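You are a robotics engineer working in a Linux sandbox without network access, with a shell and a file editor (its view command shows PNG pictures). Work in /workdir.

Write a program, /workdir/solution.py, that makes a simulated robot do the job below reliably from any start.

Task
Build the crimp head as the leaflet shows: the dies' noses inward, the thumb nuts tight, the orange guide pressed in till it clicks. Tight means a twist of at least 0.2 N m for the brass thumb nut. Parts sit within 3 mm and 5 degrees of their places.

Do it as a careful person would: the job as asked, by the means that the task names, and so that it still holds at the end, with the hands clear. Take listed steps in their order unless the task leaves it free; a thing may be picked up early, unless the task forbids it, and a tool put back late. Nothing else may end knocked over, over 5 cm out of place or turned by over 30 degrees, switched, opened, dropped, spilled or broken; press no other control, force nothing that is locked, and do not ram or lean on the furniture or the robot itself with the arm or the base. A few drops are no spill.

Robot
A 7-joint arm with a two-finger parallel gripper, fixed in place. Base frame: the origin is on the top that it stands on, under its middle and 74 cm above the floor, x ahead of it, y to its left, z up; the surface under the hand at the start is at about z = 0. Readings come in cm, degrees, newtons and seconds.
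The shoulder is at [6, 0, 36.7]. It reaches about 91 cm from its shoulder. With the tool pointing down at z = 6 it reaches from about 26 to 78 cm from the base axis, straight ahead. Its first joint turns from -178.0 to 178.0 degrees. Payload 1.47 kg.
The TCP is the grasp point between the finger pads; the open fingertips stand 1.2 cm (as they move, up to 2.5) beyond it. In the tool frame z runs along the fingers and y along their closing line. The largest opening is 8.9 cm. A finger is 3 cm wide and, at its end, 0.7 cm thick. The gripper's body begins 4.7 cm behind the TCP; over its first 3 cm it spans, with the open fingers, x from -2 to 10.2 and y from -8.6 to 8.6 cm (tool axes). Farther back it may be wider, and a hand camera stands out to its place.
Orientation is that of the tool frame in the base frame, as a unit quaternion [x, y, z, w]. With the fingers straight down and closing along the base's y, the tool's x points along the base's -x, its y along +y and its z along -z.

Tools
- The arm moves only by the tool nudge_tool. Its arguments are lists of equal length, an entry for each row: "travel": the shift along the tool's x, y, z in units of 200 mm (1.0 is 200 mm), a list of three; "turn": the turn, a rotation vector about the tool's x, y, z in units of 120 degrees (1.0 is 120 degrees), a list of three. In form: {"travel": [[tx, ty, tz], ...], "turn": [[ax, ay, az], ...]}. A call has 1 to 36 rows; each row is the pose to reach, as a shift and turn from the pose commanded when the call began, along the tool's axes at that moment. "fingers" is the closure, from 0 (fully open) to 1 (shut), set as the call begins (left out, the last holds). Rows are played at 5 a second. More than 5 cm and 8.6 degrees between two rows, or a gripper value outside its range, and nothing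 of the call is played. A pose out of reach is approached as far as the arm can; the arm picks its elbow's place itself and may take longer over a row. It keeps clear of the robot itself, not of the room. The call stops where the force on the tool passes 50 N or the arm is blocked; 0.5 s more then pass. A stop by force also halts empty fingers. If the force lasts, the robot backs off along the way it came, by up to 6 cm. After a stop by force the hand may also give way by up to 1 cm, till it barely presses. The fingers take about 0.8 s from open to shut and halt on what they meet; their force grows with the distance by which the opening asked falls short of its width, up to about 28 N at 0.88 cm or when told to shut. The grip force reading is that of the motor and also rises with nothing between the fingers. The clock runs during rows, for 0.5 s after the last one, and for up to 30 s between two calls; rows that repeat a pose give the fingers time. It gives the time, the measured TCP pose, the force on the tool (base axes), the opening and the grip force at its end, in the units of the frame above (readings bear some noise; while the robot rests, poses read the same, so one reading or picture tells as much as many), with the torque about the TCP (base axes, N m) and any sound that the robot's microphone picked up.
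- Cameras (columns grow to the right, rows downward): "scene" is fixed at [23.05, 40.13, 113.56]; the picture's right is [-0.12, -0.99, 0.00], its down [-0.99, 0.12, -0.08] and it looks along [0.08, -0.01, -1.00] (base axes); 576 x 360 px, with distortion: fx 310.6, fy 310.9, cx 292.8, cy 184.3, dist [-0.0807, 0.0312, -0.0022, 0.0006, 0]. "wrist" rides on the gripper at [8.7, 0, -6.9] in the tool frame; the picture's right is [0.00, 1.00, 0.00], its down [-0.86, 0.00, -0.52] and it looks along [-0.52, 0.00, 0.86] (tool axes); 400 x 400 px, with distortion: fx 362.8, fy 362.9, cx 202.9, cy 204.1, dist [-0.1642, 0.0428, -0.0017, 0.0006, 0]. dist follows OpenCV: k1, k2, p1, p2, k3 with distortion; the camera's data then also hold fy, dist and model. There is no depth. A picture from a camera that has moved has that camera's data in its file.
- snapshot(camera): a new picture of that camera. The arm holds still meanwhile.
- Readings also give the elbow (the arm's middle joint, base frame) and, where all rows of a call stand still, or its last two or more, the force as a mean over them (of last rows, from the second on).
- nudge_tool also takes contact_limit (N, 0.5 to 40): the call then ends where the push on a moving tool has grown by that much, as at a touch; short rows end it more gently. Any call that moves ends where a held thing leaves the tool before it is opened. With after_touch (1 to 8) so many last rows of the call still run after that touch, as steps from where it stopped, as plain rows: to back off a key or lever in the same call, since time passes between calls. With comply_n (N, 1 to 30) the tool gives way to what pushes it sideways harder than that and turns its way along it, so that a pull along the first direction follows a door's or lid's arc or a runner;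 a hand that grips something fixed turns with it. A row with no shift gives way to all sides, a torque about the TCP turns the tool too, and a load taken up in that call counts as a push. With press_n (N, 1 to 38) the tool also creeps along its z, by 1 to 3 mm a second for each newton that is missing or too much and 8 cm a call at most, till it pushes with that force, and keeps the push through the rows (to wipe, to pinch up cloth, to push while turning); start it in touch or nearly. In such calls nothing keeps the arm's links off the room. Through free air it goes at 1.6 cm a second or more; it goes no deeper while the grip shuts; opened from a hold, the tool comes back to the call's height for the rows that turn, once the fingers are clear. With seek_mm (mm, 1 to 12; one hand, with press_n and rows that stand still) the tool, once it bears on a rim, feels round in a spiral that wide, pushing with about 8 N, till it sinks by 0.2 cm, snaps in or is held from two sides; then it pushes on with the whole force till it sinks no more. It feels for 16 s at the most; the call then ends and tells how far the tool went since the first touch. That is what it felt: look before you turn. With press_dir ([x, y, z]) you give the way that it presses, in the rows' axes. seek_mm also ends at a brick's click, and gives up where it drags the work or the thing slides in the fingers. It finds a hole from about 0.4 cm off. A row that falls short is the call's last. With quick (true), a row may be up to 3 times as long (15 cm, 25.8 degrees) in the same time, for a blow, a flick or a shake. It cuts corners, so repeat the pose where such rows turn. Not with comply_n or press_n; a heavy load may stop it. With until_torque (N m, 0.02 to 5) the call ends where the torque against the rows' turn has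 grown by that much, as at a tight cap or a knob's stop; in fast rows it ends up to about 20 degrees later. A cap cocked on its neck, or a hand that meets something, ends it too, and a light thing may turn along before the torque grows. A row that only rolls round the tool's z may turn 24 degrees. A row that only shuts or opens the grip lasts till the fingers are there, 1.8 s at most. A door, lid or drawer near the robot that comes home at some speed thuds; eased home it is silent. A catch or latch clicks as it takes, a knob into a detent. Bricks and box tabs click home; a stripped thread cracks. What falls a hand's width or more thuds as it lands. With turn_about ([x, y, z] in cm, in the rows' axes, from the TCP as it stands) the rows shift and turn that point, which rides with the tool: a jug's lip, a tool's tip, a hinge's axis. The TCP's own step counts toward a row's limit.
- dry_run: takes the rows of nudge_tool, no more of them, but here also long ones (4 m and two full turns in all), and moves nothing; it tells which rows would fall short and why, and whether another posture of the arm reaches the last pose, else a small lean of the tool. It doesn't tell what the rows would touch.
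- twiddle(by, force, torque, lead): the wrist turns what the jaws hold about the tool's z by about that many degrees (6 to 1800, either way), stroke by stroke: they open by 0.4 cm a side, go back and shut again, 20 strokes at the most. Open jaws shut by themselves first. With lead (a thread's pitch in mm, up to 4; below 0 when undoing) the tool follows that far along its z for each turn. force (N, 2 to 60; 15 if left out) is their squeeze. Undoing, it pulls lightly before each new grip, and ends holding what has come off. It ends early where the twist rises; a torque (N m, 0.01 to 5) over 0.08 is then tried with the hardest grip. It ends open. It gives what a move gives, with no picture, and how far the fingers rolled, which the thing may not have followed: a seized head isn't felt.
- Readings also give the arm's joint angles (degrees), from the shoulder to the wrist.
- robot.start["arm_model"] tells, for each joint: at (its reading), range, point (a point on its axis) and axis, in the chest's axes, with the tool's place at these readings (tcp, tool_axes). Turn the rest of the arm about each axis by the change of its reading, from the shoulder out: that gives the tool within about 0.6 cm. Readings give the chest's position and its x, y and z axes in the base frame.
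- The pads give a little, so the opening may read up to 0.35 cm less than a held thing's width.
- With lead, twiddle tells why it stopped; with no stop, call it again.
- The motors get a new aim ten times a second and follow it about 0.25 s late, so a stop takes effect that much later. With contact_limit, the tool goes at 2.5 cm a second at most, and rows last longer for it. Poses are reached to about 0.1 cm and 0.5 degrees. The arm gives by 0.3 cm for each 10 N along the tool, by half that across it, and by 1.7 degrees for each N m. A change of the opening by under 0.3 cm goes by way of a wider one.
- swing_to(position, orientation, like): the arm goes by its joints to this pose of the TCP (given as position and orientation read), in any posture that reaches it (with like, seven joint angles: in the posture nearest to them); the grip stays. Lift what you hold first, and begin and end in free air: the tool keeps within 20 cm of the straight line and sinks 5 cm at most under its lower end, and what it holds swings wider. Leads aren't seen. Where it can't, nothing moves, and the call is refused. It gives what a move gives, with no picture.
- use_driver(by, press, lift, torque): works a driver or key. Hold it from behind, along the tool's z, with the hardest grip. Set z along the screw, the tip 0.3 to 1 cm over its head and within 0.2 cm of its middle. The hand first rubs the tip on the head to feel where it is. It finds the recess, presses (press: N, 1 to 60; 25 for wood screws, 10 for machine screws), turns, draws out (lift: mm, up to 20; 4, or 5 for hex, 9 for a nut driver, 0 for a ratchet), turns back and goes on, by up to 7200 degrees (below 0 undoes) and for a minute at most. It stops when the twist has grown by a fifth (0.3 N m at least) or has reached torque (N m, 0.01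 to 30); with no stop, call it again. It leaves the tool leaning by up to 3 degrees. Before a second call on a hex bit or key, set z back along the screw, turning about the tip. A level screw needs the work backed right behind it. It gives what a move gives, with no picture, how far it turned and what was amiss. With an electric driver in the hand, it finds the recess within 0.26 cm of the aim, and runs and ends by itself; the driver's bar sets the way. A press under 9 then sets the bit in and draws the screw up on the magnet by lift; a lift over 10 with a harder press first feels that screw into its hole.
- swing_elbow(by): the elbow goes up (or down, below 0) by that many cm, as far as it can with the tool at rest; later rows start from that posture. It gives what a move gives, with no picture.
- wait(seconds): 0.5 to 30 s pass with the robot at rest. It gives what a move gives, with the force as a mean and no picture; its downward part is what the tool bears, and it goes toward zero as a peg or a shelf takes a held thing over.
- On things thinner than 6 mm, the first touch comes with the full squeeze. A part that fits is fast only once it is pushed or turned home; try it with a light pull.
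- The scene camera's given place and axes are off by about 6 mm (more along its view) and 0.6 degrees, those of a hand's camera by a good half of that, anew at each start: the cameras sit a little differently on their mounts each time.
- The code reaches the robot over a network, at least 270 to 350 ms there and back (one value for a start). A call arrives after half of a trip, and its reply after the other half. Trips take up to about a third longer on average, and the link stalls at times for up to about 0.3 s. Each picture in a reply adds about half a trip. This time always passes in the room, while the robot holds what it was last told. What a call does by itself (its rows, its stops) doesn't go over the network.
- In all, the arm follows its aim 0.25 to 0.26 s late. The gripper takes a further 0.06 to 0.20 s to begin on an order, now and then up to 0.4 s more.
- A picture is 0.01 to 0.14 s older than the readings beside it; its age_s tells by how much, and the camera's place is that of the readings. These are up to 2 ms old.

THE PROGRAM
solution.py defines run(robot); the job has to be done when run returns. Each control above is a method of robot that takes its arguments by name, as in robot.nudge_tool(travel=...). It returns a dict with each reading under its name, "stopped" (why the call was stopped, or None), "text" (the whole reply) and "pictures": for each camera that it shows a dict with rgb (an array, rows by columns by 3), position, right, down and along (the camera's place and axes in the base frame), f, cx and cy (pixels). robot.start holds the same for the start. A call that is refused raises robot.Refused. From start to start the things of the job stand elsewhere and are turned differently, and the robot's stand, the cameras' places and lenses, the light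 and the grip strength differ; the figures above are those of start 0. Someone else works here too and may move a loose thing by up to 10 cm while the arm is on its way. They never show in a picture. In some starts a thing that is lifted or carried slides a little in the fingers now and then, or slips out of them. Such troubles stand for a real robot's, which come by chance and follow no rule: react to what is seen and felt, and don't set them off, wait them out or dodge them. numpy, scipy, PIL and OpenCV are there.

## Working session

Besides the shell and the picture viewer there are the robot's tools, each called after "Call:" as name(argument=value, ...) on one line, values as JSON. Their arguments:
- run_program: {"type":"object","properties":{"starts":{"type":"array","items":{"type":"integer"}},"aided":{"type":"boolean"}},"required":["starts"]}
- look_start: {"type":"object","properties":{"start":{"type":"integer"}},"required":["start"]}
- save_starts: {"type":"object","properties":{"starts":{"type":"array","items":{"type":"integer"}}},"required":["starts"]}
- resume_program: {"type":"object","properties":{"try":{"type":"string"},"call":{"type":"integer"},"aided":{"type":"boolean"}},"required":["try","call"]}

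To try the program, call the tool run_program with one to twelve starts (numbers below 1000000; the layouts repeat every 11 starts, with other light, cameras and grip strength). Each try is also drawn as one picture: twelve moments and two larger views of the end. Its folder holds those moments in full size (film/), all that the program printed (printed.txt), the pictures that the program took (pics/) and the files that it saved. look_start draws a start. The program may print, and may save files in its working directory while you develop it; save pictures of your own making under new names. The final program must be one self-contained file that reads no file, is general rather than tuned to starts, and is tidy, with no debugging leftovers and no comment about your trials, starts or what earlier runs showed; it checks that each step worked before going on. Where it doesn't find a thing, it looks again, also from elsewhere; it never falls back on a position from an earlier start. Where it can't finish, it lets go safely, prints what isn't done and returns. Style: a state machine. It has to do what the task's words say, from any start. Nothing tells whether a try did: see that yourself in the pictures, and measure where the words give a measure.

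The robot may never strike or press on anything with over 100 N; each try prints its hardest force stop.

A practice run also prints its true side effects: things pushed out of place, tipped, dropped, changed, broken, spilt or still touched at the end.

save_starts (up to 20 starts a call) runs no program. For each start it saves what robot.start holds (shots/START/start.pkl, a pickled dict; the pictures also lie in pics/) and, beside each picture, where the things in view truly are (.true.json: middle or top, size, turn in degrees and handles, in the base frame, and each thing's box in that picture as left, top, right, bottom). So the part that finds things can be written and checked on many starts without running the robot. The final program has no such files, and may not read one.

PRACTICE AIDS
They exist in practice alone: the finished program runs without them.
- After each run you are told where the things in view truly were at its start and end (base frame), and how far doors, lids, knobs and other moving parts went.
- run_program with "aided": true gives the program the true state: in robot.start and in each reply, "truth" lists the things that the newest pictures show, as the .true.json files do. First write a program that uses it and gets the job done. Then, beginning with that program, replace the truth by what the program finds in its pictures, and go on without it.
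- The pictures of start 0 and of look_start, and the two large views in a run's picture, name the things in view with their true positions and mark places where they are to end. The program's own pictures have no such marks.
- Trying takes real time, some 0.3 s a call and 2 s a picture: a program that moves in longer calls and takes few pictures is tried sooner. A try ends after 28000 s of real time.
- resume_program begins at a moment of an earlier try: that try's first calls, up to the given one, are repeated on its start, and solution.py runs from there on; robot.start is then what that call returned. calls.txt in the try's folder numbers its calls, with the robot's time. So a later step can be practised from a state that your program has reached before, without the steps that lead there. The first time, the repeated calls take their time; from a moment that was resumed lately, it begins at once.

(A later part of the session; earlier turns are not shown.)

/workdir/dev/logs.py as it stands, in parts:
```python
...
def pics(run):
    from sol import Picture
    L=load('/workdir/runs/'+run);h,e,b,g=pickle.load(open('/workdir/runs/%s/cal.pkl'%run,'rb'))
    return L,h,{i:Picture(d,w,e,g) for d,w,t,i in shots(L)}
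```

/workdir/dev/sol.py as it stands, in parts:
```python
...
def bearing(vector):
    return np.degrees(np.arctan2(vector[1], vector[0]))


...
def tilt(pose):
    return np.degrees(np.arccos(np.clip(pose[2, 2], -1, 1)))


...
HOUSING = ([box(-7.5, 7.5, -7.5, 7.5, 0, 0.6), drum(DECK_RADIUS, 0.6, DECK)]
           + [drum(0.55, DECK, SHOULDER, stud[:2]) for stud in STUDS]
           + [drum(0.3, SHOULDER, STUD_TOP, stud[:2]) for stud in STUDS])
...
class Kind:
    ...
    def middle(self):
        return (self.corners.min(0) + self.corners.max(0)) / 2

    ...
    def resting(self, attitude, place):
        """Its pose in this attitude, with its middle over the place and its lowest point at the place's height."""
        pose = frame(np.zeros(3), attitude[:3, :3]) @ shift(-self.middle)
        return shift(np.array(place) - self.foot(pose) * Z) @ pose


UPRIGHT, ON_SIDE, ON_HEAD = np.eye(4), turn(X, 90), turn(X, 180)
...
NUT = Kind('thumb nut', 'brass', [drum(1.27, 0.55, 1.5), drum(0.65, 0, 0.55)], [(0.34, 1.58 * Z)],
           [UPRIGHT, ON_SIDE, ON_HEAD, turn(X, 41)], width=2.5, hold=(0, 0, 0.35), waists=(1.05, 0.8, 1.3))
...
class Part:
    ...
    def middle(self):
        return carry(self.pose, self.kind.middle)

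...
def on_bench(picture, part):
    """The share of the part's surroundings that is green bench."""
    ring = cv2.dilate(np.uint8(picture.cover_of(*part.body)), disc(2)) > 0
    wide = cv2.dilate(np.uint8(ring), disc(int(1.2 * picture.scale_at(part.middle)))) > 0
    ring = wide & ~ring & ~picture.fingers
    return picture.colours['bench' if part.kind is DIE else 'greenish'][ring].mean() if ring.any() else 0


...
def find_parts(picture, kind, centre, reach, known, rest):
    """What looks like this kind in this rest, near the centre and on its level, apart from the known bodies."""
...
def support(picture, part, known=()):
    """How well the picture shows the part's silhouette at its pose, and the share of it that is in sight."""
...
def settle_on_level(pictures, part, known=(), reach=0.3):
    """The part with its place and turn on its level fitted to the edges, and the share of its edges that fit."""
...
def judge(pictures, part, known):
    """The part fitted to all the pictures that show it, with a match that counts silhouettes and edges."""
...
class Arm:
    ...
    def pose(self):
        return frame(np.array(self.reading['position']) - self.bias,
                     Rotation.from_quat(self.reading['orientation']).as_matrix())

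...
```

View /workdir/view/a.png

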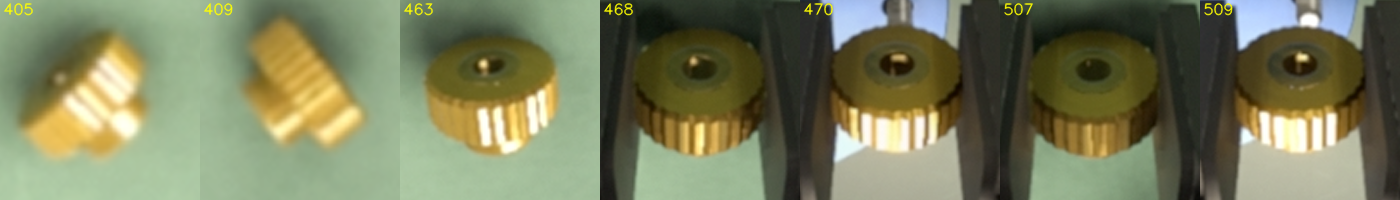

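```bash
cd /workdir/dev; python - <<'E'
from state import *
np.set_printoptions(precision=2,suppress=True,linewidth=200)
L,h,P=pics('017_start128');ks=[k for k in P if 400<k<414];print(ks);ps=[P[k] for k in ks];known=[(HOUSING,h)]
c=np.array([46.2,37.6,h[2,3]])
for rest in NUT.rests:
    S=[q for p in ps for q in find_parts(p,NUT,c,3,known,rest)]
    print(round(tilt(rest)),[(q.middle[:2],round(float(q.match),2),round(bearing(q.pose[:3,2]))) for q in S])
    for q in S:
        j=judge(ps,q,known);print('   ',j.middle,round(float(j.match),2),round(bearing(j.pose[:3,2])),[np.round(support(p,j,known),2) for p in ps],[round(float(on_bench(p,j)),2) for p in ps])
p=P[463]
for rest in NUT.rests:
    for q in find_parts(p,NUT,c,3,known,rest):
        f,s=settle_on_level([p],q,known,.4);print(round(tilt(rest)),f.middle,round(float(q.match),2),round(s,2))
print(settle_on_level([p],Part(NUT,NUT.resting(UPRIGHT,[46.3,38.07,h[2,3]])),known,.5)[1])
E
awk '$1>=397 && $1<=400' ../runs/017_start128/notes.txt | cut -c1-150
```

```text
[405, 409, 413]
0 [(array([46.07, 37.92]), 0.75, 0), (array([46.28, 37.94]), 0.74, 0), (array([46.26, 38.19]), 0.92, 0)]
    [46.18 37.96  0.75] 0.62 0 [array([0.74, 1.  ], dtype=float32), array([0.74, 1.  ], dtype=float32), array([0.93, 1.  ], dtype=float32)] [1.0, 1.0, 1.0]
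    [46.29 38.02  0.75] 0.62 0 [array([0.74, 1.  ], dtype=float32), array([0.74, 1.  ], dtype=float32), array([0.93, 1.  ], dtype=float32)] [1.0, 1.0, 1.0]
    [46.32 38.16  0.75] 0.63 0 [array([0.74, 1.  ], dtype=float32), array([0.74, 1.  ], dtype=float32), array([0.93, 1.  ], dtype=float32)] [1.0, 1.0, 1.0]
90 [(array([46.03, 37.75]), 0.79, 40), (array([46.09, 37.74]), 0.81, 50), (array([46.33, 38.1 ]), 0.92, -100)]
    [46.05 37.75  1.27] 0.75 49 [array([0.82, 1.  ], dtype=float32), array([0.83, 1.  ], dtype=float32), array([0.92, 1.  ], dtype=float32)] [1.0, 1.0, 1.0]
    [46.05 37.75  1.27] 0.75 49 [array([0.82, 1.  ], dtype=float32), array([0.84, 1.  ], dtype=float32), array([0.91, 1.  ], dtype=float32)] [1.0, 1.0, 1.0]
    [46.32 38.12  1.27] 0.59 -101 [array([0.6, 1. ], dtype=float32), array([0.73, 1.  ], dtype=float32), array([0.92, 1.  ], dtype=float32)] [0.94, 0.97, 1.0]
180 [(array([45.68, 37.98]), 0.75, -90), (array([46.31, 37.78]), 0.75, -90), (array([46.21, 38.72]), 0.92, -90)]
    [45.78 38.04  0.75] 0.57 -90 [array([0.75, 1.  ], dtype=float32), array([0.67, 1.  ], dtype=float32), array([0.76, 1.  ], dtype=float32)] [1.0, 0.97, 0.93]
    [46.22 37.8   0.75] 0.53 -90 [array([0.69, 1.  ], dtype=float32), array([0.75, 1.  ], dtype=float32), array([0.71, 1.  ], dtype=float32)] [0.97, 1.0, 0.93]
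    [46.29 38.75  0.75] 0.6 -90 [array([0.31, 1.  ], dtype=float32), array([0.31, 1.  ], dtype=float32), array([0.87, 1.  ], dtype=float32)] [0.9, 0.9, 1.0]
41 [(array([46.21, 37.97]), 0.78, -110), (array([46.3 , 38.07]), 0.76, -110), (array([46.35, 38.11]), 0.95, -130)]
    [46.2  38.09  0.99] 0.64 -111 [array([0.78, 1.  ], dtype=float32), array([0.75, 1.  ], dtype=float32), array([0.95, 1.  ], dtype=float32)] [1.0, 1.0, 1.0]
    [46.21 38.09  0.99] 0.65 -108 [array([0.78, 1.  ], dtype=float32), array([0.75, 1.  ], dtype=float32), array([0.95, 1.  ], dtype=float32)] [1.0, 1.0, 1.0]
    [46.32 38.1   0.99] 0.64 -127 [array([0.76, 1.  ], dtype=float32), array([0.73, 1.  ], dtype=float32), array([0.95, 1.  ], dtype=float32)] [0.99, 1.0, 1.0]
0 [46.14 37.78  0.75] 0.83 0.37
90 [46.06 37.65  1.27] 0.84 0.62
180 [45.81 37.51  0.75] 0.82 0.43
41 [46.   37.77  0.99] 0.86 0.39
0.4191686858511626
 397  751.8 grip 0.54 [ 0.02  0.05 -0.01] 2.51
 397  751.8 STATE BRING
 397  751.8 SPILL thumb nut 10 19 [45.14 35.01  9.5 ] 18.12
 399  757.9 TROUBLE Dropped()
 399  757.9 STATE RECOVER
 400  760.0 STATE LOOK_AGAIN
```

```bash
cd /workdir; ls; ls dev; wc -l src/*.py; cat dev/build.sh; cat dev/sum.sh; cat dev/ed.py
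```

```text
dev
pics
runs
shots
solution.py
src
start0
view
ba.py
ba0.pkl
blind.py
build.sh
drops.py
ed.py
elbow.py
ex1.py
ex2.py
ex3.py
ex4.py
ex5.py
ex6.py
geo.py
kin.py
lib0.py
lib1.py
logs.py
mont.py
parts.pkl
prep.py
rec.py
rect.py
rect2.py
rows.pkl
rs.py
show.py
sol.py
spill.py
src_v1
src_v2
state.py
sum.sh
survey.pkl
t1.py
t10.py
t11.py
t12.py
t2.py
t3.py
t4.py
t5.py
t6.py
t7.py
t8.py
t9.py
t_col.py
t_det.py
t_dim.py
t_hand.py
t_out.py
t_plan.py
t_scene.py
t_sur.py
trace.py
truth007.json
  287 src/a_base.py
  292 src/b_picture.py
  252 src/c_parts.py
  228 src/d_arm.py
   40 src/e_bench.py
  325 src/f_plan.py
  421 src/g_job.py
 1845 total
#!/bin/bash
# usage: build.sh [extra files appended]
cd /workdir; cat src/[a-z]_*.py > dev/sol.py; cat dev/sol.py "$@" > solution.py
#!/bin/bash
# usage: sum.sh RUN [starts]: odd events only
cd /workdir/runs; r=$1; shift
for d in $(if [ $# -gt 0 ]; then for s in "$@"; do echo ${r}_start$s; done; else ls -d ${r}_*; fi); do echo "== $d $(tail -n +1 $d/printed.txt | tr '\n' ' ' | cut -c1-200)"
cut -c1-${W:-150} $d/notes.txt | grep -E "SPILL|TROUBLE|followed None|missed|tilt[1-9]|STATE (SEARCH|GIVE|BACK|FEEL)|REFUSED|Error|leant|felt|out of reach|posture${X:+|$X}" | grep -v -E '^ +[0-9]+ +[0-9.]+ +posture twiddle' | uniq -f2 | head -${N:-14}; done
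def sub(path, old, new):
    path='/workdir/src/'+path
    s=open(path).read(); assert s.count(old)==1,(path,old,s.count(old)); open(path,'w').write(s.replace(old,new))
def between(path, a, b, new):
    path='/workdir/src/'+path
    s=open(path).read(); i=s.index(a); j=s.index(b,i) if b else len(s); open(path,'w').write(s[:i]+new+s[j:])
A,B,C,D,E,F,G='a_base.py','b_picture.py','c_parts.py','d_arm.py','e_bench.py','f_plan.py','g_job.py'
```

```bash
cd /workdir; cat src/a_base.py src/b_picture.py
```

```text
"""Builds the crimp head in the leaflet's order: bush, dies, cover, thumb nuts, guide.

Lengths are in cm and angles in degrees. A pose is a 4 x 4 matrix. A part's own frame has its
origin in the middle of its foot and z up; a die's nose points along its -x.
"""
from collections import Counter
from dataclasses import dataclass, replace
from enum import Enum, auto
from functools import cached_property, lru_cache
from itertools import product

import cv2
import numpy as np
from scipy import ndimage
from scipy.spatial.transform import Rotation

# ---------------------------------------------------------------------------------- poses

X, Y, Z = np.eye(3)


def shift(*offset):
    pose = np.eye(4)
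    pose[:3, 3] = np.ravel(offset)
    return pose


def turn(axis, angle):
    x, y, z = axis
    cross = np.array([[0, -z, y], [z, 0, -x], [-y, x, 0]])
    pose = np.eye(4)
    pose[:3, :3] += np.sin(np.radians(angle)) * cross + (1 - np.cos(np.radians(angle))) * cross @ cross
    return pose


def twist(values):
    """The pose of a shift (first three values) and a rotation vector (last three)."""
    angle = np.linalg.norm(values[3:])
    return shift(values[:3]) @ turn(np.divide(values[3:], angle) if angle else Z, angle)


def frame(position, axes):
    pose = shift(position)
    pose[:3, :3] = Rotation.from_matrix(axes).as_matrix()
    return pose


def inverse(pose):
    back = np.eye(4)
    back[:3, :3] = pose[:3, :3].T
    back[:3, 3] = -pose[:3, 3] @ pose[:3, :3]
    return back


def carry(pose, points):
    return np.asarray(points) @ pose[:3, :3].T + pose[:3, 3]


def rotation_vector(pose):
    return Rotation.from_matrix(pose[:3, :3]).as_rotvec(degrees=True)


def wrap(angle, period=360):
    return (angle + period / 2) % period - period / 2


def bearing(vector):
    return np.degrees(np.arctan2(vector[1], vector[0]))


def heading(pose):
    """The turn about the vertical, read from the pose's y axis, which a lean leaves level."""
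    return wrap(bearing(pose[:3, 1]) - 90)


def tilt(pose):
    return np.degrees(np.arccos(np.clip(pose[2, 2], -1, 1)))


def lean_of(tool):
    return -np.degrees(np.arcsin(tool[2, 0]))


def spoke(angle):
    angle = np.radians(angle)
    return np.stack([np.cos(angle), np.sin(angle), np.zeros_like(angle)], -1)


def gap(a, b):
    """The level distance between two poses."""
    return np.linalg.norm(a[:2, 3] - b[:2, 3])


def angle_between(a, b):
    return np.linalg.norm(rotation_vector(inverse(a) @ b))


def raised(pose, by):
    return shift(0, 0, by) @ pose


def backed(tool, by):
    return tool @ shift(0, 0, -by)


def pointing_down(yaw, lean=0.0):
    """The tool's attitude with its camera on the side opposite to yaw; a positive lean lowers the camera."""
    return turn(Z, yaw) @ turn(Y, 180 - lean)


# ---------------------------------------------------------------------------------- shapes

class Prism:
    """A convex outline drawn out along z."""

    def __init__(self, outline, low, high, radius=None):
        self.outline = np.array(outline, float)
        self.low, self.high, self.radius = low, high, radius
        sides = np.roll(self.outline, -1, 0) - self.outline
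        normals = np.c_[sides[:, 1], -sides[:, 0], np.zeros(len(sides))]
        normals /= np.linalg.norm(normals, axis=1)[:, None]
        self.normals = np.vstack([normals, Z, -Z])
        self.offsets = np.r_[(normals[:, :2] * self.outline).sum(1), high, -low]
        self.corners = np.vstack([np.c_[self.outline, np.full(len(sides), z)] for z in (low, high)])

    def distance(self, points):
        if self.radius:
            aside = np.linalg.norm(points[:, :2] - self.outline.mean(0), axis=1) - self.radius
            return np.maximum(aside, np.maximum(points[:, 2] - self.high, self.low - points[:, 2]))
        return (points @ self.normals.T - self.offsets).max(-1)

    def hides(self, points, eye, margin):
        """Which points the prism, grown by margin, hides from the eye."""
        outside = points @ self.normals.T - self.offsets - margin
        rate = (eye - points) @ self.normals.T
        cut = -outside / np.where(abs(rate) < 1e-9, 1e-9, rate)
        return np.where(rate < 0, cut, 0).max(1).clip(0) < np.where(rate >= 0, cut, 1).min(1).clip(None, 1)

    def edges(self, eye, spacing):
        """Points on the edges and, for a drum, on its outline as the eye sees it, with their tangents."""
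        lines, points, tangents = [], [], []
        if self.radius:
            middle = self.corners.mean(0) * [1, 1, 0]
            for height in (self.low, self.high):
                rim, along = circle(self.radius, middle + height * Z, spacing)
                points.append(rim)
                tangents.append(along)
            away = max(np.linalg.norm((eye - middle)[:2]), self.radius)
            grazing = bearing(eye - middle) + np.degrees(np.arccos(self.radius / away)) * np.array([-1, 1])
            lines = [(foot + self.low * Z, foot + self.high * Z) for foot in middle + self.radius * spoke(grazing)]
        else:
            below, above = np.split(self.corners, 2)
            lines = [*zip(below, above), *zip(below, np.roll(below, 1, 0)), *zip(above, np.roll(above, 1, 0))]
        for first, last in lines:
            length = np.linalg.norm(last - first)
            count = max(1, round(length / spacing))
            points.append(first + (np.arange(count)[:, None] + 0.5) / count * (last - first))
            tangents.append(np.tile((last - first) / length, (count, 1)))
        return np.vstack(points), np.vstack(tangents)


def circle(radius, centre, spacing):
    """Points on a level circle, and their tangents."""
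    angles = np.linspace(0, 360, int(np.clip(2 * np.pi * radius / spacing, 16, 90)), endpoint=False)
    return centre + radius * spoke(angles), spoke(angles + 90)


def box(x0, x1, y0, y1, low, high):
    return Prism([(x0, y0), (x1, y0), (x1, y1), (x0, y1)], low, high)


def drum(radius, low, high, centre=(0, 0)):
    return Prism(radius * spoke(np.arange(0, 360, 11.25))[:, :2] + centre, low, high, radius)


# The housing, in a frame on the bench under its middle with x along a slot.
DECK = 3.33
POCKET_FLOOR = 2.2
SLOT_INNER, SLOT_OUTER, SLOT_HALF_WIDTH = 1.55, 4.285, 0.67
BORE_RADIUS, DECK_RADIUS = 1.05, 6.4
SHOULDER, STUD_TOP = 5.7, 7.22
STUDS = 5.2 * spoke(np.array([30.0, 150.0, 270.0]))
SLOT_ANGLES = np.arange(0.0, 360.0, 60.0)
HOUSING = ([box(-7.5, 7.5, -7.5, 7.5, 0, 0.6), drum(DECK_RADIUS, 0.6, DECK)]
           + [drum(0.55, DECK, SHOULDER, stud[:2]) for stud in STUDS]
           + [drum(0.3, SHOULDER, STUD_TOP, stud[:2]) for stud in STUDS])


@dataclass(eq=False)
class Kind:
    """A sort of loose part."""
    name: str
    colour: str
    solids: list
    rings: list             # (radius, centre) of the round edges on its upper faces
    rests: list             # the attitudes in which it can lie
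    width: float            # between the pads
    hold: tuple             # where the fingertips go when it is taken to its seat
    waists: tuple           # the heights at which it can be held when it is only moved or turned over
    symmetry: float = 0     # after how many degrees about z it looks the same; 0 if it is round

    @cached_property
    def corners(self):
        return np.vstack([solid.corners for solid in self.solids])

    @cached_property
    def middle(self):
        return (self.corners.min(0) + self.corners.max(0)) / 2

    @cached_property
    def radius(self):
        return np.linalg.norm(self.corners - self.middle, axis=1).max()

    def foot(self, pose):
        """The height of its lowest point."""
        return carry(pose, self.corners)[:, 2].min()

    def resting(self, attitude, place):
        """Its pose in this attitude, with its middle over the place and its lowest point at the place's height."""
        pose = frame(np.zeros(3), attitude[:3, :3]) @ shift(-self.middle)
        return shift(np.array(place) - self.foot(pose) * Z) @ pose


UPRIGHT, ON_SIDE, ON_HEAD = np.eye(4), turn(X, 90), turn(X, 180)
NOSE = Prism([(-1.2, -0.6), (-1.2, 0.6), (-1.65, 0.6), (-2.4, 0.2), (-2.4, -0.2), (-1.65, -0.6)], 2.4, 3.4)
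BUSH_TOP, COVER_TOP, BOSS_TOP, SPIGOT = 2.26, 0.6, 2.18, 0.97
COVER_HOLES = 5.2 * spoke(np.array([90.0, 210.0, 330.0]))
BUSH = Kind('bush', 'brass', [drum(0.98, 0, BUSH_TOP)], [(0.59, BUSH_TOP * Z)], [UPRIGHT, ON_SIDE],
            width=2.0, hold=(0, 0, 1.35), waists=(1.15, 0.6, 1.7))
DIE = Kind('die', 'steel', [box(-1.2, 1.2, -0.6, 0.6, 0, 3.4), NOSE], [],
           [UPRIGHT, ON_SIDE, turn(X, -90), ON_HEAD, turn(Y, 90), turn(Y, -63.4)],
           width=1.2, hold=(0.45, 0, 2.12), waists=(1.8, 1.1, 2.5), symmetry=360)
COVER = Kind('cover', 'blue', [drum(6.4, 0, COVER_TOP), drum(1.35, COVER_TOP, BOSS_TOP)],
             [(0.79, BOSS_TOP * Z)] + [(0.35, hole + COVER_TOP * Z) for hole in COVER_HOLES], [UPRIGHT],
             width=2.8, hold=(0, 0, 0.8), waists=(1.6,), symmetry=120)
NUT = Kind('thumb nut', 'brass', [drum(1.27, 0.55, 1.5), drum(0.65, 0, 0.55)], [(0.34, 1.58 * Z)],
           [UPRIGHT, ON_SIDE, ON_HEAD, turn(X, 41)], width=2.5, hold=(0, 0, 0.35), waists=(1.05, 0.8, 1.3))
GUIDE = Kind('guide', 'orange', [drum(1.1, SPIGOT, 2.37), drum(0.68, 0, SPIGOT)], [(0.9, 2.37 * Z)],
             [UPRIGHT, ON_SIDE, ON_HEAD, turn(X, 67)], width=2.2, hold=(0, 0, 1.2), waists=(1.65, 1.3, 2.0))
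KINDS = [BUSH, DIE, COVER, NUT, GUIDE]

# The robot's own stand and camera pole, in the base frame.
STAND = [box(-14, 14.3, -13.5, 21.3, 6.5, 10.3), drum(11.0, 0, 6.5), drum(4.8, 10, 120, (-10, 17)),
         drum(7.0, 10, 45, (6, 0))]
ARM_AXIS = np.array([6.0, 0.0, 0.0])

# The gripper, in the tool frame.
OPEN = 8.89
CAMERA_MOUNT = shift(8.665, 0, -6.925) @ turn(Y, -31.1) @ turn(Z, 90)
PALM = [box(-2, 2, -6.2, 6.2, -7.7, -4.7), box(-3.8, 3.8, -6.2, 6.2, -15, -7.7), box(-5, 5, -5, 5, -30, -15),
        box(2, 7, -1, 1, -14, -7.5), box(7, 12, -2, 2, -12, -6)]
HALF_FINGER = 1.5


def fingertip(width):
    """How far beyond the TCP the fingers end: their links swing forward as they close."""
    return np.sqrt(5.5 ** 2 - (width / 2 - 0.89) ** 2) - 3.0


def finger_shapes(width):
    tip, pad = fingertip(width), width / 2
    steps = [(1.5, 0.0, 0.68, 3.8, 0.0), (1.0, 0.6, 1.35, 3.8, 1.15), (1.6, 0.0, 2.0, 5.0, 3.6),
             (1.6, 0.0, 3.6, 7.5, 5.0)]
    return [box(-half, half, *sorted([side * (pad + inner), side * (pad + outer)]), tip - far, tip - near)
            for side in (-1, 1) for half, inner, outer, far, near in steps]


@lru_cache
def hand(width):
    """The hand's shapes at this opening, and points along their edges."""
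    shapes = finger_shapes(width) + PALM
    return shapes, np.vstack([shape.corners for shape in shapes] + [shape.edges(None, 1.2)[0] for shape in shapes])


def clearance(shapes, points, pose, bodies):
    """About the least distance from the shapes, which the points outline, to the bodies (pairs of solids and pose)."""
    least = 9.0
    for solids, place in bodies:
        local = carry(inverse(place) @ pose, points)
        for solid in solids:
            distance = solid.distance(local).min()
            if distance < 5:
                corners = carry(inverse(pose) @ place, solid.corners)
                least = min(least, distance, *(shape.distance(corners).min() for shape in shapes))
    return least


# ---------------------------------------------------------------------------------- pictures

class Picture:
    """A picture with its camera; a wrist picture also knows the tool's pose and the opening."""

    def __init__(self, data, width=None, mount_error=np.eye(4), grey=(0, 0)):
        self.rgb = np.asarray(data['rgb'], np.float32)
        self.size = self.rgb.shape[:2]
        self.focal = np.array([data['f'], data.get('fy', data['f'])])
        self.centre = np.array([data['cx'], data['cy']])
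        self.distortion = np.array(data.get('dist', np.zeros(5)), float)
        self.given = frame(data['position'], np.c_[data['right'], data['down'], data['along']])
        self.tool = self.given @ inverse(CAMERA_MOUNT)
        self.width = width
        self.camera = self.given @ mount_error
        self.grey = grey

    @property
    def eye(self):
        return self.camera[:3, 3]

    def project(self, points):
        local = (np.asarray(points) - self.eye) @ self.camera[:3, :3]
        depth = np.maximum(local[..., 2], 1e-3)
        x, y = (local[..., 0] / depth).clip(-1.6, 1.6), (local[..., 1] / depth).clip(-1.6, 1.6)
        k1, k2, p1, p2, k3 = self.distortion
        r = x * x + y * y
        near = np.minimum(r, 1.4)
        radial = 1 + near * (k1 + near * (k2 + near * k3))
        return np.stack([x * radial + 2 * p1 * x * y + p2 * (r + 2 * x * x),
                         y * radial + 2 * p2 * x * y + p1 * (r + 2 * y * y)], -1) * self.focal + self.centre

    def ray(self, pixel):
        flat = cv2.undistortPoints(((pixel - self.centre) / self.focal).reshape(1, 1, 2), np.eye(3), self.distortion)
        ray = self.camera[:3, :3] @ np.r_[flat.ravel(), 1]
        return ray / np.linalg.norm(ray)

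    def on_level(self, pixel, height):
        """The point at that height which the pixel shows."""
        ray = self.ray(pixel)
        return self.eye + ray * (height - self.eye[2]) / min(ray[2], -0.05)

    def scale_at(self, point):
        """Pixels to the cm."""
        return self.focal[0] / np.linalg.norm(point - self.eye)

    def shows(self, point, margin=0):
        pixel = self.project(point)
        return bool(self.within(pixel, margin)) and not self.fingers[int(pixel[1]), int(pixel[0])]

    def within(self, pixels, margin=0):
        return ((pixels >= margin) & (pixels <= np.array(self.size[::-1]) - 1 - margin)).all(-1)

    def sample(self, layer, points, outside=0.0):
        pixels = self.project(points)
        values = ndimage.map_coordinates(layer, [pixels[..., 1], pixels[..., 0]], order=1, output=np.float32)
        return np.where(self.within(pixels), values, outside).astype(np.float32)

    def cover_of(self, shapes, pose, grow=0):
        """The pixels that these shapes cover."""
        mask = np.zeros(self.size, np.uint8)
        for shape in shapes:
            corners = carry(pose, shape.corners)
            ahead = (corners - self.eye) @ self.camera[:3, 2] > 1
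            if ahead.sum() > 2:
                hull = cv2.convexHull(np.int32(16 * self.project(corners[ahead])))
                cv2.fillConvexPoly(mask, hull, 1, shift=4)
        return cv2.dilate(mask, disc(grow)) > 0

    @cached_property
    def fingers(self):
        if self.width is None:
            return np.zeros(self.size, bool)
        return self.cover_of(finger_shapes(self.width), self.tool, grow=3)

    @cached_property
    def light(self):
        return cv2.GaussianBlur(self.rgb.mean(2), (0, 0), 0.7)

    @cached_property
    def chroma(self):
        """Red and blue against green, as logarithms."""
        logs = np.log(cv2.GaussianBlur(self.rgb, (0, 0), 0.9) + 6)
        return logs[..., [0, 2]] - logs[..., [1]]

    @cached_property
    def greenness(self):
        red, blue = self.chroma[..., 0], self.chroma[..., 1]
        return np.where((red < 0) & (blue < 0.02), -(red + blue) / 2, 0)

    @cached_property
    def logs(self):
        return list(np.log(self.rgb + 20).transpose(2, 0, 1))

    @cached_property
    def colours(self):
        """How much each pixel looks like each material, from 0 to 1."""
        red, blue = self.chroma[..., 0] - self.grey[0], self.chroma[..., 1] - self.grey[1]
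        orange = ramp(red + 0.33 * blue, 0.1, 0.24)
        glint = ramp(self.light, 200, 230) * ramp(blue, -0.03, -0.1)
        brass = np.maximum(ramp(red - blue, 0.08, 0.3), glint) * (1 - orange)
        paint = ramp(blue, 0.15, 0.35)
        plain = (1 - paint) * (1 - orange) * (1 - brass)
        green = weights = plain * ramp(red, -0.05, -0.16) * ramp(blue, 0.03, -0.03) * ~self.fingers
        for _ in range(3):
            shade = self.light / local_mean(self.light, weights ** 2)
            weights = green * ramp(shade, 0.45, 0.7)
        pallor = red / np.minimum(local_mean(red, weights ** 2), -0.08)
        layers = {'bench': weights * ramp(red, -0.09, -0.16), 'brass': brass, 'orange': orange, 'blue': paint,
                  'steel': plain * np.maximum(ramp(shade, 0.66, 0.46), ramp(pallor, 0.62, 0.3)),
                  'greenish': ramp(red, -0.04, -0.1) * (1 - paint), 'bright': ramp(shade, 0.5, 0.9)}
        return {name: layer.astype(np.float32) for name, layer in layers.items()}


def local_mean(layer, weights):
    small = cv2.resize(np.dstack([layer * weights, weights]), None, fx=0.25, fy=0.25, interpolation=cv2.INTER_AREA)
    small = cv2.GaussianBlur(small, (0, 0), 6) + 1e-3 * small.mean((0, 1)) + 1e-9
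    return cv2.resize(small[..., 0] / small[..., 1], layer.shape[::-1])


def disc(radius):
    return cv2.getStructuringElement(cv2.MORPH_ELLIPSE, (2 * radius + 1,) * 2)


def ramp(values, zero, one):
    return np.clip((values - zero) / (one - zero), 0, 1)


def level_grid(centre, reach, step, height):
    offsets = np.arange(-reach, reach + step / 2, step)
    xs, ys = np.meshgrid(centre[0] + offsets, centre[1] + offsets)
    return np.dstack([xs, ys, np.full_like(xs, height)])


def find_edges(picture, layers, points, tangents, reach, lighter=None):
    """Looks across each tangent for the picture's edge near its point; with lighter, for a rise in that direction.

    Gives the pixels found, the unit normals and the edges' strengths.
    """
    pixels = picture.project(points)
    along = picture.project(points + 0.01 * tangents) - pixels
    along /= np.linalg.norm(along, axis=1)[:, None] + 1e-12
    normals = np.c_[-along[:, 1], along[:, 0]]
    if lighter is not None:
        normals *= np.where(((picture.project(points + 0.01 * lighter) - pixels) * normals).sum(1) < 0, -1, 1)[:, None]
    steps = np.arange(-reach - 1, reach + 1.01, 0.25)
    spots = (pixels[:, None, None] + normals[:, None, None] * steps[:, None, None]
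             + along[:, None, None] * np.array([-1.0, 0.0, 1.0])[:, None])
    profiles = np.stack([ndimage.map_coordinates(layer, [spots[..., 1], spots[..., 0]], order=1, mode='nearest').mean(2)
                         for layer in layers], -1)
    slopes = profiles[:, 6:] - profiles[:, :-6]
    slopes = np.linalg.norm(slopes, axis=2) if lighter is None else slopes[..., 0]
    steps = steps[3:-3]
    before, here, after = slopes[:, :-2], slopes[:, 1:-1], slopes[:, 2:]
    peaks = np.where((here >= before) & (here > after), here, 0)
    rows, best = np.arange(len(points)), (peaks * (1 - 0.5 * (steps[1:-1] / (reach + 0.5)) ** 2)).argmax(1)
    before, here, after = before[rows, best], here[rows, best], after[rows, best]
    offsets = steps[best + 1] + 0.25 * np.clip((before - after) / (2 * (before - 2 * here + after) - 1e-9), -1, 1)
    strengths = np.where(picture.within(pixels, reach + 2), peaks[rows, best], 0)
    return pixels + normals * offsets[:, None], normals, strengths


def solve(misses, values, spreads, scale):
    """Robust least squares of misses(values) in pixels; the values are held near zero by their spreads."""
    values = np.array(values, float)
    for _ in range(4):
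        errors = misses(values)
        slopes = np.stack([(misses(values + 1e-3 * unit) - errors) / 1e-3 for unit in np.eye(len(values))], 1)
        weights = 1 / (1 + (errors / scale) ** 2)
        prior = 1 / np.square(spreads)
        values -= np.linalg.solve(slopes.T @ (slopes * weights[:, None]) + np.diag(prior),
                                  slopes.T @ (errors * weights) + prior * values)
    return values


# ---------------------------------------------------------------------------------- the housing

def deck_pattern(points):
    """1 where the housing's deck is solid, 0 in its slots and its bore."""
    solid = np.linalg.norm(points[..., :2], axis=-1) > BORE_RADIUS
    for angle in SLOT_ANGLES:
        out, side = points @ spoke(angle), points @ spoke(angle + 90)
        solid &= ~((out > SLOT_INNER) & (out < SLOT_OUTER) & (abs(side) < SLOT_HALF_WIDTH))
    return solid.astype(np.float32)


def spot_housing(picture, centre, reach, step, on_green=True):
    """The pose (its turn only up to 60 degrees) and the match of the best star of slots on green."""
    ground = level_grid(centre, reach + 5, step, DECK)
    light = picture.sample(picture.light, ground) + np.indices(ground.shape[:2], np.float32).sum(0) % 2 * 2
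    patch = level_grid((0, 0), 4.8, step, 0)
    half = len(patch) // 2
    green = picture.sample(ramp(picture.greenness, 0.06, 0.16), ground * [1, 1, 0])
    radii = np.linalg.norm(level_grid((0, 0), 14, step, 0), axis=2)
    ring = ((radii > 11) & (radii < 14)).astype(np.float32)
    on_bench = ramp(cv2.filter2D(green, -1, ring / ring.sum()), 0.1, 0.3)[half:-half, half:-half] if on_green else 1
    best = (None, 0)
    for yaw in np.arange(0, 60, 3):
        pattern = cv2.GaussianBlur(deck_pattern(carry(turn(Z, -yaw), patch)), (0, 0), 0.25 / step)
        match = cv2.matchTemplate(light, pattern, cv2.TM_CCOEFF_NORMED) * on_bench
        row, column = np.unravel_index(match.argmax(), match.shape)
        if match.max() > best[1]:
            best = (shift(*ground[row + half, column + half, :2], 0) @ turn(Z, yaw), match.max())
    return best


def bearing_of_bench(picture):
    """The direction from the arm in which the picture shows the green bench."""
    ground = level_grid(ARM_AXIS, 75, 2, 0).reshape(-1, 3)
    green = (picture.sample(picture.greenness, ground) > 0.16) & (abs(reach_of(ground) - 50) < 25)
    return bearing(np.median(ground[green], axis=0) - ARM_AXIS) if green.any() else 0


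def deck_edges():
    """Points on the rims of the slots and the bore, with the directions toward the lighter deck."""
    points, outward = [], []
    for angle in SLOT_ANGLES:
        out, side = spoke(angle), spoke(angle + 90)
        for sign in (-1, 1):
            for radius in np.linspace(SLOT_INNER + 0.3, SLOT_OUTER - 0.3, 8):
                points.append(radius * out + sign * SLOT_HALF_WIDTH * side)
                outward.append(sign * side)
            for across in np.linspace(-0.45, 0.45, 4):
                points.append((SLOT_OUTER if sign > 0 else SLOT_INNER) * out + across * side)
                outward.append(sign * out)
    for radius, sign, count in ((BORE_RADIUS, 1, 24), (DECK_RADIUS, -1, 72)):
        rays = spoke(np.linspace(0, 360, count, endpoint=False))
        points.extend(radius * rays)
        outward.extend(sign * rays)
    return np.array(points) + DECK * Z, np.array(outward)


def calibrate(pictures, near):
    """Fits the housing's pose and the wrist camera's mounting error to the deck's edges in all pictures.

    Gives both, and the share of the edges that were found where the fit puts them.
    """
    sightings = [spot_housing(picture, near, 3.5, 0.1, on_green=False)[0] for picture in pictures]
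    middles = [picture.project(carry(pose, DECK * Z)) for picture, pose in zip(pictures, sightings)]
    housing, spreads = sightings[0], [9, 9, 0.3, 20, 1, 1, 0.5, 1, 1, 1]
    points, outward = deck_edges()
    layers = [[(picture.light / 255) ** 2.2] for picture in pictures]

    def place(values):
        for picture in pictures:
            picture.camera = picture.given @ twist(values[4:])
        return housing @ shift(values[:3]) @ turn(Z, values[3])

    def misses(values):
        world = carry(place(values), points)
        return np.concatenate([((picture.project(world[seen]) - pixels[seen]) * normals[seen]).sum(1)
                               for picture, (pixels, normals, seen) in zip(pictures, found)])

    def rough_misses(values):
        middle = carry(place(values), DECK * Z)
        return np.ravel([picture.project(middle) - pixel for picture, pixel in zip(pictures, middles)])

    values = solve(rough_misses, np.zeros(10), np.divide(spreads, 3), 20)
    for reach in (9, 9, 6, 4, 3, 2):
        pose = place(values)
        hints = outward @ pose[:3, :3].T
        found = []
        for picture, layer in zip(pictures, layers):
            pixels, normals, strengths = find_edges(picture, layer, carry(pose, points), np.cross(hints, Z), reach, hints)
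            found.append((pixels, normals, strengths > 0.25 * np.median(strengths)))
        values = solve(misses, values, spreads, reach / 6)
    share = (abs(misses(values)) < 0.7).sum() / (len(points) * len(pictures))
    return place(values), twist(values[4:]), share


def orient_housing(pictures, housing):
    """Of the six turns that the slots allow, the one at which the studs and the square plate match too."""
    def stud_contrast(pose):
        spots = (STUDS[:, None, None] + 0.4 * spoke(np.arange(0.0, 360, 45))[:, None]
                 + np.linspace(DECK + 0.3, SHOULDER, 5)[:, None] * Z)
        return sum(np.std(picture.sample(picture.light, carry(pose, stud)))
                   for picture in pictures for stud in spots if picture.within(picture.project(carry(pose, stud))).all())

    def plate_green(pose):
        corners = np.vstack([radius * spoke(np.array([45.0, 135, 225, 315])) for radius in (8.3, 8.8, 9.3)]) + 0.6 * Z
        return sum(picture.sample(picture.greenness, carry(pose, corners)).sum() for picture in pictures)

    housing = max((housing @ turn(Z, angle) for angle in (0, 60)), key=stud_contrast)
    return min((housing @ turn(Z, angle) for angle in (0, 120, 240)), key=plate_green)


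def white_balance(pictures, housing):
    """The chroma of the grey deck."""
    ring = carry(housing, circle(5.6, DECK * Z, 0.5)[0])
    return [np.median([picture.sample(picture.chroma[..., channel], ring) for picture in pictures]) for channel in (0, 1)]
```

```bash
cd /workdir; cat src/c_parts.py
```

```text
# ---------------------------------------------------------------------------------- finding parts

@dataclass(eq=False)
class Part:
    kind: Kind
    pose: np.ndarray
    match: float = 0.0

    @property
    def middle(self):
        return carry(self.pose, self.kind.middle)

    @property
    def body(self):
        return self.kind.solids, self.pose

    @property
    def upright(self):
        return tilt(self.pose) < 5

    def near(self, point, distance):
        return np.linalg.norm((self.middle - point)[:2]) < distance


class Stencil:
    """Compares a kind's silhouette with the patch of a picture round a point."""

    def __init__(self, picture, kind, point, slack, ignored):
        self.picture, self.kind, self.point = picture, kind, point
        scale = picture.scale_at(point)
        self.zoom = min(1.0, 22 / (kind.radius * scale))
        self.border = max(2, round(0.3 * min(kind.radius, 3) * scale * self.zoom))
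        self.half = int(1.3 * kind.radius * scale * self.zoom) + self.border
        self.slack = int(slack * scale * self.zoom) + 1
        self.pixel = picture.project(point)
        reach = self.half + self.slack
        warp = np.c_[self.zoom * np.eye(2), reach - self.zoom * self.pixel]
        layers = np.dstack([2 * picture.colours[kind.colour] - 1, 2 * picture.colours['bright'] - 1, np.ones(picture.size)])
        patch = cv2.warpAffine(np.float32(layers * ~ignored[..., None]), warp, (2 * reach + 1,) * 2)
        self.patch, self.seen = np.ascontiguousarray(patch[..., :2]), patch[..., 2]

    def template(self, pose):
        labels = np.zeros((2 * self.half + 1,) * 2, np.uint8)
        shapes = [(carry(pose, solid.corners), 2 if solid is NOSE else 1) for solid in self.kind.solids]
        for corners, label in sorted(shapes, key=lambda shape: -np.linalg.norm(shape[0].mean(0) - self.picture.eye)):
            pixels = (self.picture.project(corners) - self.pixel) * self.zoom + self.half
            cv2.fillConvexPoly(labels, cv2.convexHull(np.int32(16 * pixels)), label, shift=4)
        inside = cv2.erode(labels, disc(1)) / 2.0 > 0
        inside = (inside + np.float32(labels > 0)) / 2
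        around = (cv2.dilate(labels, disc(self.border)) > 0) - inside
        nose, body = inside * (labels == 2), inside * (labels == 1)
        tone = 0.3 * (nose / (nose.sum() + 4) - body / body.sum()) if self.kind is DIE else 0 * inside
        return np.float32(np.dstack([inside / inside.sum() - around / around.sum(), tone]))

    def match(self, attitude):
        """The best match (up to 1) in this attitude, the ray to the part's middle, and the share that was in sight."""
        template = self.template(shift(self.point) @ attitude @ shift(-self.kind.middle))
        weights = abs(template).sum(2)
        scores = cv2.matchTemplate(self.patch, template, cv2.TM_CCORR)
        row, column = np.unravel_index(scores.argmax(), scores.shape)
        seen = (self.seen[row:row + len(weights), column:column + len(weights)] * weights).sum()
        ray = self.picture.ray(self.pixel + (np.array([column, row]) - self.slack) / self.zoom)
        return scores.max() / max(seen, 0.6 * weights.sum()), ray, seen / weights.sum()


def attitudes(kind, rest):
    """The kind's attitudes in this rest, in steps of the turn about the vertical."""
    round_about = kind is not DIE and abs(rest[2, 2]) > 0.99
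    return [turn(Z, angle) @ rest for angle in ([0] if round_about else np.arange(0, 360, 10))]


def blobs(picture, kind, centre, reach, ignored):
    """Points near the centre, at the height of a part on its level, where a patch of the kind's colour stands out."""
    size = 0.4 * kind.radius
    step = size / 3
    ground = level_grid(centre, reach + 3 * size, step, centre[2] + kind.middle[2])
    layer = picture.sample(picture.colours[kind.colour] * ~ignored, ground)
    response = cv2.GaussianBlur(layer, (0, 0), 3) - cv2.GaussianBlur(layer, (0, 0), 8)
    peaks = (response == cv2.dilate(response, disc(5))) & (response > 0.25)
    return [point for point in ground[peaks] if np.linalg.norm((point - centre)[:2]) < reach]


def on_bench(picture, part):
    """The share of the part's surroundings that is green bench."""
    ring = cv2.dilate(np.uint8(picture.cover_of(*part.body)), disc(2)) > 0
    wide = cv2.dilate(np.uint8(ring), disc(int(1.2 * picture.scale_at(part.middle)))) > 0
    ring = wide & ~ring & ~picture.fingers
    return picture.colours['bench' if part.kind is DIE else 'greenish'][ring].mean() if ring.any() else 0


def hidden_by(picture, known):
    return np.any([picture.fingers] + [picture.cover_of(solids, pose, grow=1) for solids, pose in known], axis=0)


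def find_parts(picture, kind, centre, reach, known, rest):
    """What looks like this kind in this rest, near the centre and on its level, apart from the known bodies."""
    ignored = hidden_by(picture, known)
    parts = []
    for point in blobs(picture, kind, centre, reach, ignored):
        stencil = Stencil(picture, kind, point, 0.6 * kind.radius, ignored)
        (match, ray, seen), attitude = max(((stencil.match(attitude), attitude) for attitude in attitudes(kind, rest)),
                                           key=lambda trial: trial[0][0])
        if match > 0.5 and seen > 0.6:
            height = carry(kind.resting(attitude, centre), kind.middle)[2]
            place = picture.eye + ray * (height - picture.eye[2]) / ray[2]
            parts.append(Part(kind, kind.resting(attitude, (*place[:2], centre[2])), match))
    return parts


def support(picture, part, known=()):
    """How well the picture shows the part's silhouette at its pose, and the share of it that is in sight."""
    if not picture.within(picture.project(part.middle)):
        return 0.0, 0.0
    stencil = Stencil(picture, part.kind, part.middle, 0.2, hidden_by(picture, known))
    match, _, seen = stencil.match(frame(np.zeros(3), part.pose[:3, :3]))
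    return match, seen


def cover_turned(pictures, pose):
    """The cover's pose, turned till its holes lie on the dark spots."""
    def darkness(pose):
        holes = carry(pose, COVER_HOLES + COVER_TOP * Z)
        return sum(picture.sample(picture.light - local_mean(picture.light, picture.colours['blue']), holes).sum()
                   for picture in pictures)
    return min((pose @ turn(Z, angle) for angle in range(-60, 60, 2)), key=darkness)


def bush_turned(pictures, pose):
    """The bush's pose, turned end for end if the pictures show its blind hole to be at the other end."""
    points, tangents = circle(0.55, BUSH_TOP * Z, 0.1)

    def votes(pose):
        top = carry(pose, BUSH_TOP * Z)
        rims = [find_edges(picture, picture.logs, carry(pose, points), tangents @ pose[:3, :3].T,
                           max(1, 0.12 * picture.scale_at(top)))[2] for picture in pictures
                if picture.shows(top, 15) and (picture.eye - top) @ pose[:3, 2] > 0.3 * np.linalg.norm(picture.eye - top)]
        return sum(np.sign(np.median(strengths) - 0.2) for strengths in rims)
    return max(pose, pose @ shift(BUSH_TOP * Z) @ ON_HEAD, key=votes)


def settle_on_level(pictures, part, known=(), reach=0.3):
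    """The part with its place and turn on its level fitted to the edges, and the share of its edges that fit."""
    kind, pose = part.kind, part.pose
    spreads = [0.5, 0.5, 0, 0, 0, 12 if kind is DIE or 10 < tilt(pose) < 170 else 0]
    if kind is COVER:
        pose = cover_turned(pictures, refine(pictures, kind, pose, spreads, known, reach)[0])
        spreads[5] = 12
    if kind is BUSH:
        pose = bush_turned(pictures, refine(pictures, kind, pose, spreads, known, reach)[0])
    pose, share = refine(pictures, kind, pose, spreads, known, reach)
    return Part(kind, pose, part.match), share


def follow(picture, part, known):
    """The part fitted to a near picture of the place where it was last seen, or None if it does not lie so."""
    found, share = settle_on_level([picture], part, known, 0.5)
    about = Part(part.kind, shift(part.middle) @ turn(Z, 180) @ shift(-part.middle) @ part.pose)
    if share < 0.35 or part.kind is DIE and settle_on_level([picture], about, known, 0.5)[1] > share + 0.05:
        return None
    return found


def judge(pictures, part, known):
    """The part fitted to all the pictures that show it, with a match that counts silhouettes and edges."""
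    views = [(picture, *support(picture, part, known)) for picture in pictures]
    views = sorted((view for view in views if view[2] > 0.7), key=lambda view: -view[1])[:3]
    if not views or views[0][1] < 0.5 or max(on_bench(picture, part) for picture, _, _ in views) < 0.45:
        return Part(part.kind, part.pose, 0.0)
    part, share = settle_on_level([picture for picture, match, _ in views if match > 0.6 * views[0][1]], part, known)
    trials = [support(picture, part, known) for picture, _, _ in views]
    matches = [match * (0.4 + 0.6 * seen) for match, seen in trials]
    part.match = 0.25 * max(matches) + 0.25 * np.mean(matches) + 0.5 * share
    return part


def best_apart(parts):
    """Of fits that overlap, only the best; in doubt, the upright one."""
    kept = []
    for part in sorted(parts, key=lambda part: -part.match - 0.04 * part.upright):
        if all(np.linalg.norm(part.middle - other.middle) > 1.7 for other in kept):
            kept.append(part)
    return kept


def read_bench(pictures, centre, reach, known, any_rest):
    """The loose parts that these pictures show near the centre, resting on its level, the surest first."""
    fields = [(picture, picture.on_level(picture.centre, centre[2]), 0.85 * (picture.eye[2] - centre[2]))
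              for picture in pictures]
    fields = [field if field[2] < 0.6 * reach else (field[0], centre, reach) for field in fields]
    parts = []
    for kind in KINDS:
        for rest in kind.rests if any_rest else [UPRIGHT]:
            sightings = [part for picture, middle, radius in fields
                         for part in find_parts(picture, kind, middle, radius, known, rest)]
            parts += [judge(pictures, part, known) for part in best_apart(sightings)]
    return [part for part in best_apart(parts) if part.match > 0.55]


def visible_edges(picture, kind, pose, known):
    """The part's edge points that the picture can show, and their tangents, in the part's frame."""
    eye = carry(inverse(pose), picture.eye)
    spacing = 3 / picture.scale_at(pose[:3, 3])
    edges = [solid.edges(eye, spacing) for solid in kind.solids]
    edges += [circle(radius, centre, spacing / 2) for radius, centre in kind.rings]
    points, tangents = (np.vstack(arrays) for arrays in zip(*edges))
    hidden = np.any([solid.hides(points, eye, -0.02) for solid in kind.solids], axis=0)
    for solids, place in [(finger_shapes(picture.width), picture.tool), *known]:
        local = carry(inverse(place) @ pose, points)
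        for solid in solids:
            hidden |= solid.hides(local, carry(inverse(place), picture.eye), 0.05)
    hidden |= ~picture.within(picture.project(carry(pose, points)), 4)
    return points[~hidden], tangents[~hidden]


def refine(pictures, kind, pose, spreads, known=(), reach=0.25, axes=np.eye(4)):
    """Fits the part's edges to the pictures'. spreads says how far it may shift along and turn about the axes.

    Gives the pose, and the share of its edges that the pictures show there.
    """
    pivot = frame(carry(pose, kind.middle), axes[:3, :3])
    free = np.nonzero(spreads)[0]
    start = inverse(pivot) @ pose

    def place(values):
        return pivot @ twist(values @ np.eye(6)[free]) @ start

    def misses(values):
        moved = place(values)
        return np.concatenate([((picture.project(carry(moved, points)) - pixels) * normals).sum(1)
                               for picture, (points, pixels, normals) in zip(pictures, found)])

    values = np.zeros(len(free))
    for share in (1, 1, 0.6, 0.4, 0):
        pose, found, count = place(values), [], 0
        for picture in pictures:
            points, tangents = visible_edges(picture, kind, pose, known)
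            span = max(2, share * reach * picture.scale_at(pose[:3, 3]))
            if len(points):
                pixels, normals, strengths = find_edges(picture, picture.logs, carry(pose, points),
                                                        tangents @ pose[:3, :3].T, span)
                clear = strengths > 0.1
                found.append((points[clear], pixels[clear], normals[clear]))
            else:
                found.append((points, points[:, :2], points[:, :2]))
            count += len(points)
        if sum(len(points) for points, _, _ in found) < 12:
            return pose, 0.0
        if len(free):
            values = solve(misses, values, np.array(spreads)[free] / 3, max(0.7, span / 4))
    return place(values), np.exp(-np.square(misses(values))).sum() / count
```

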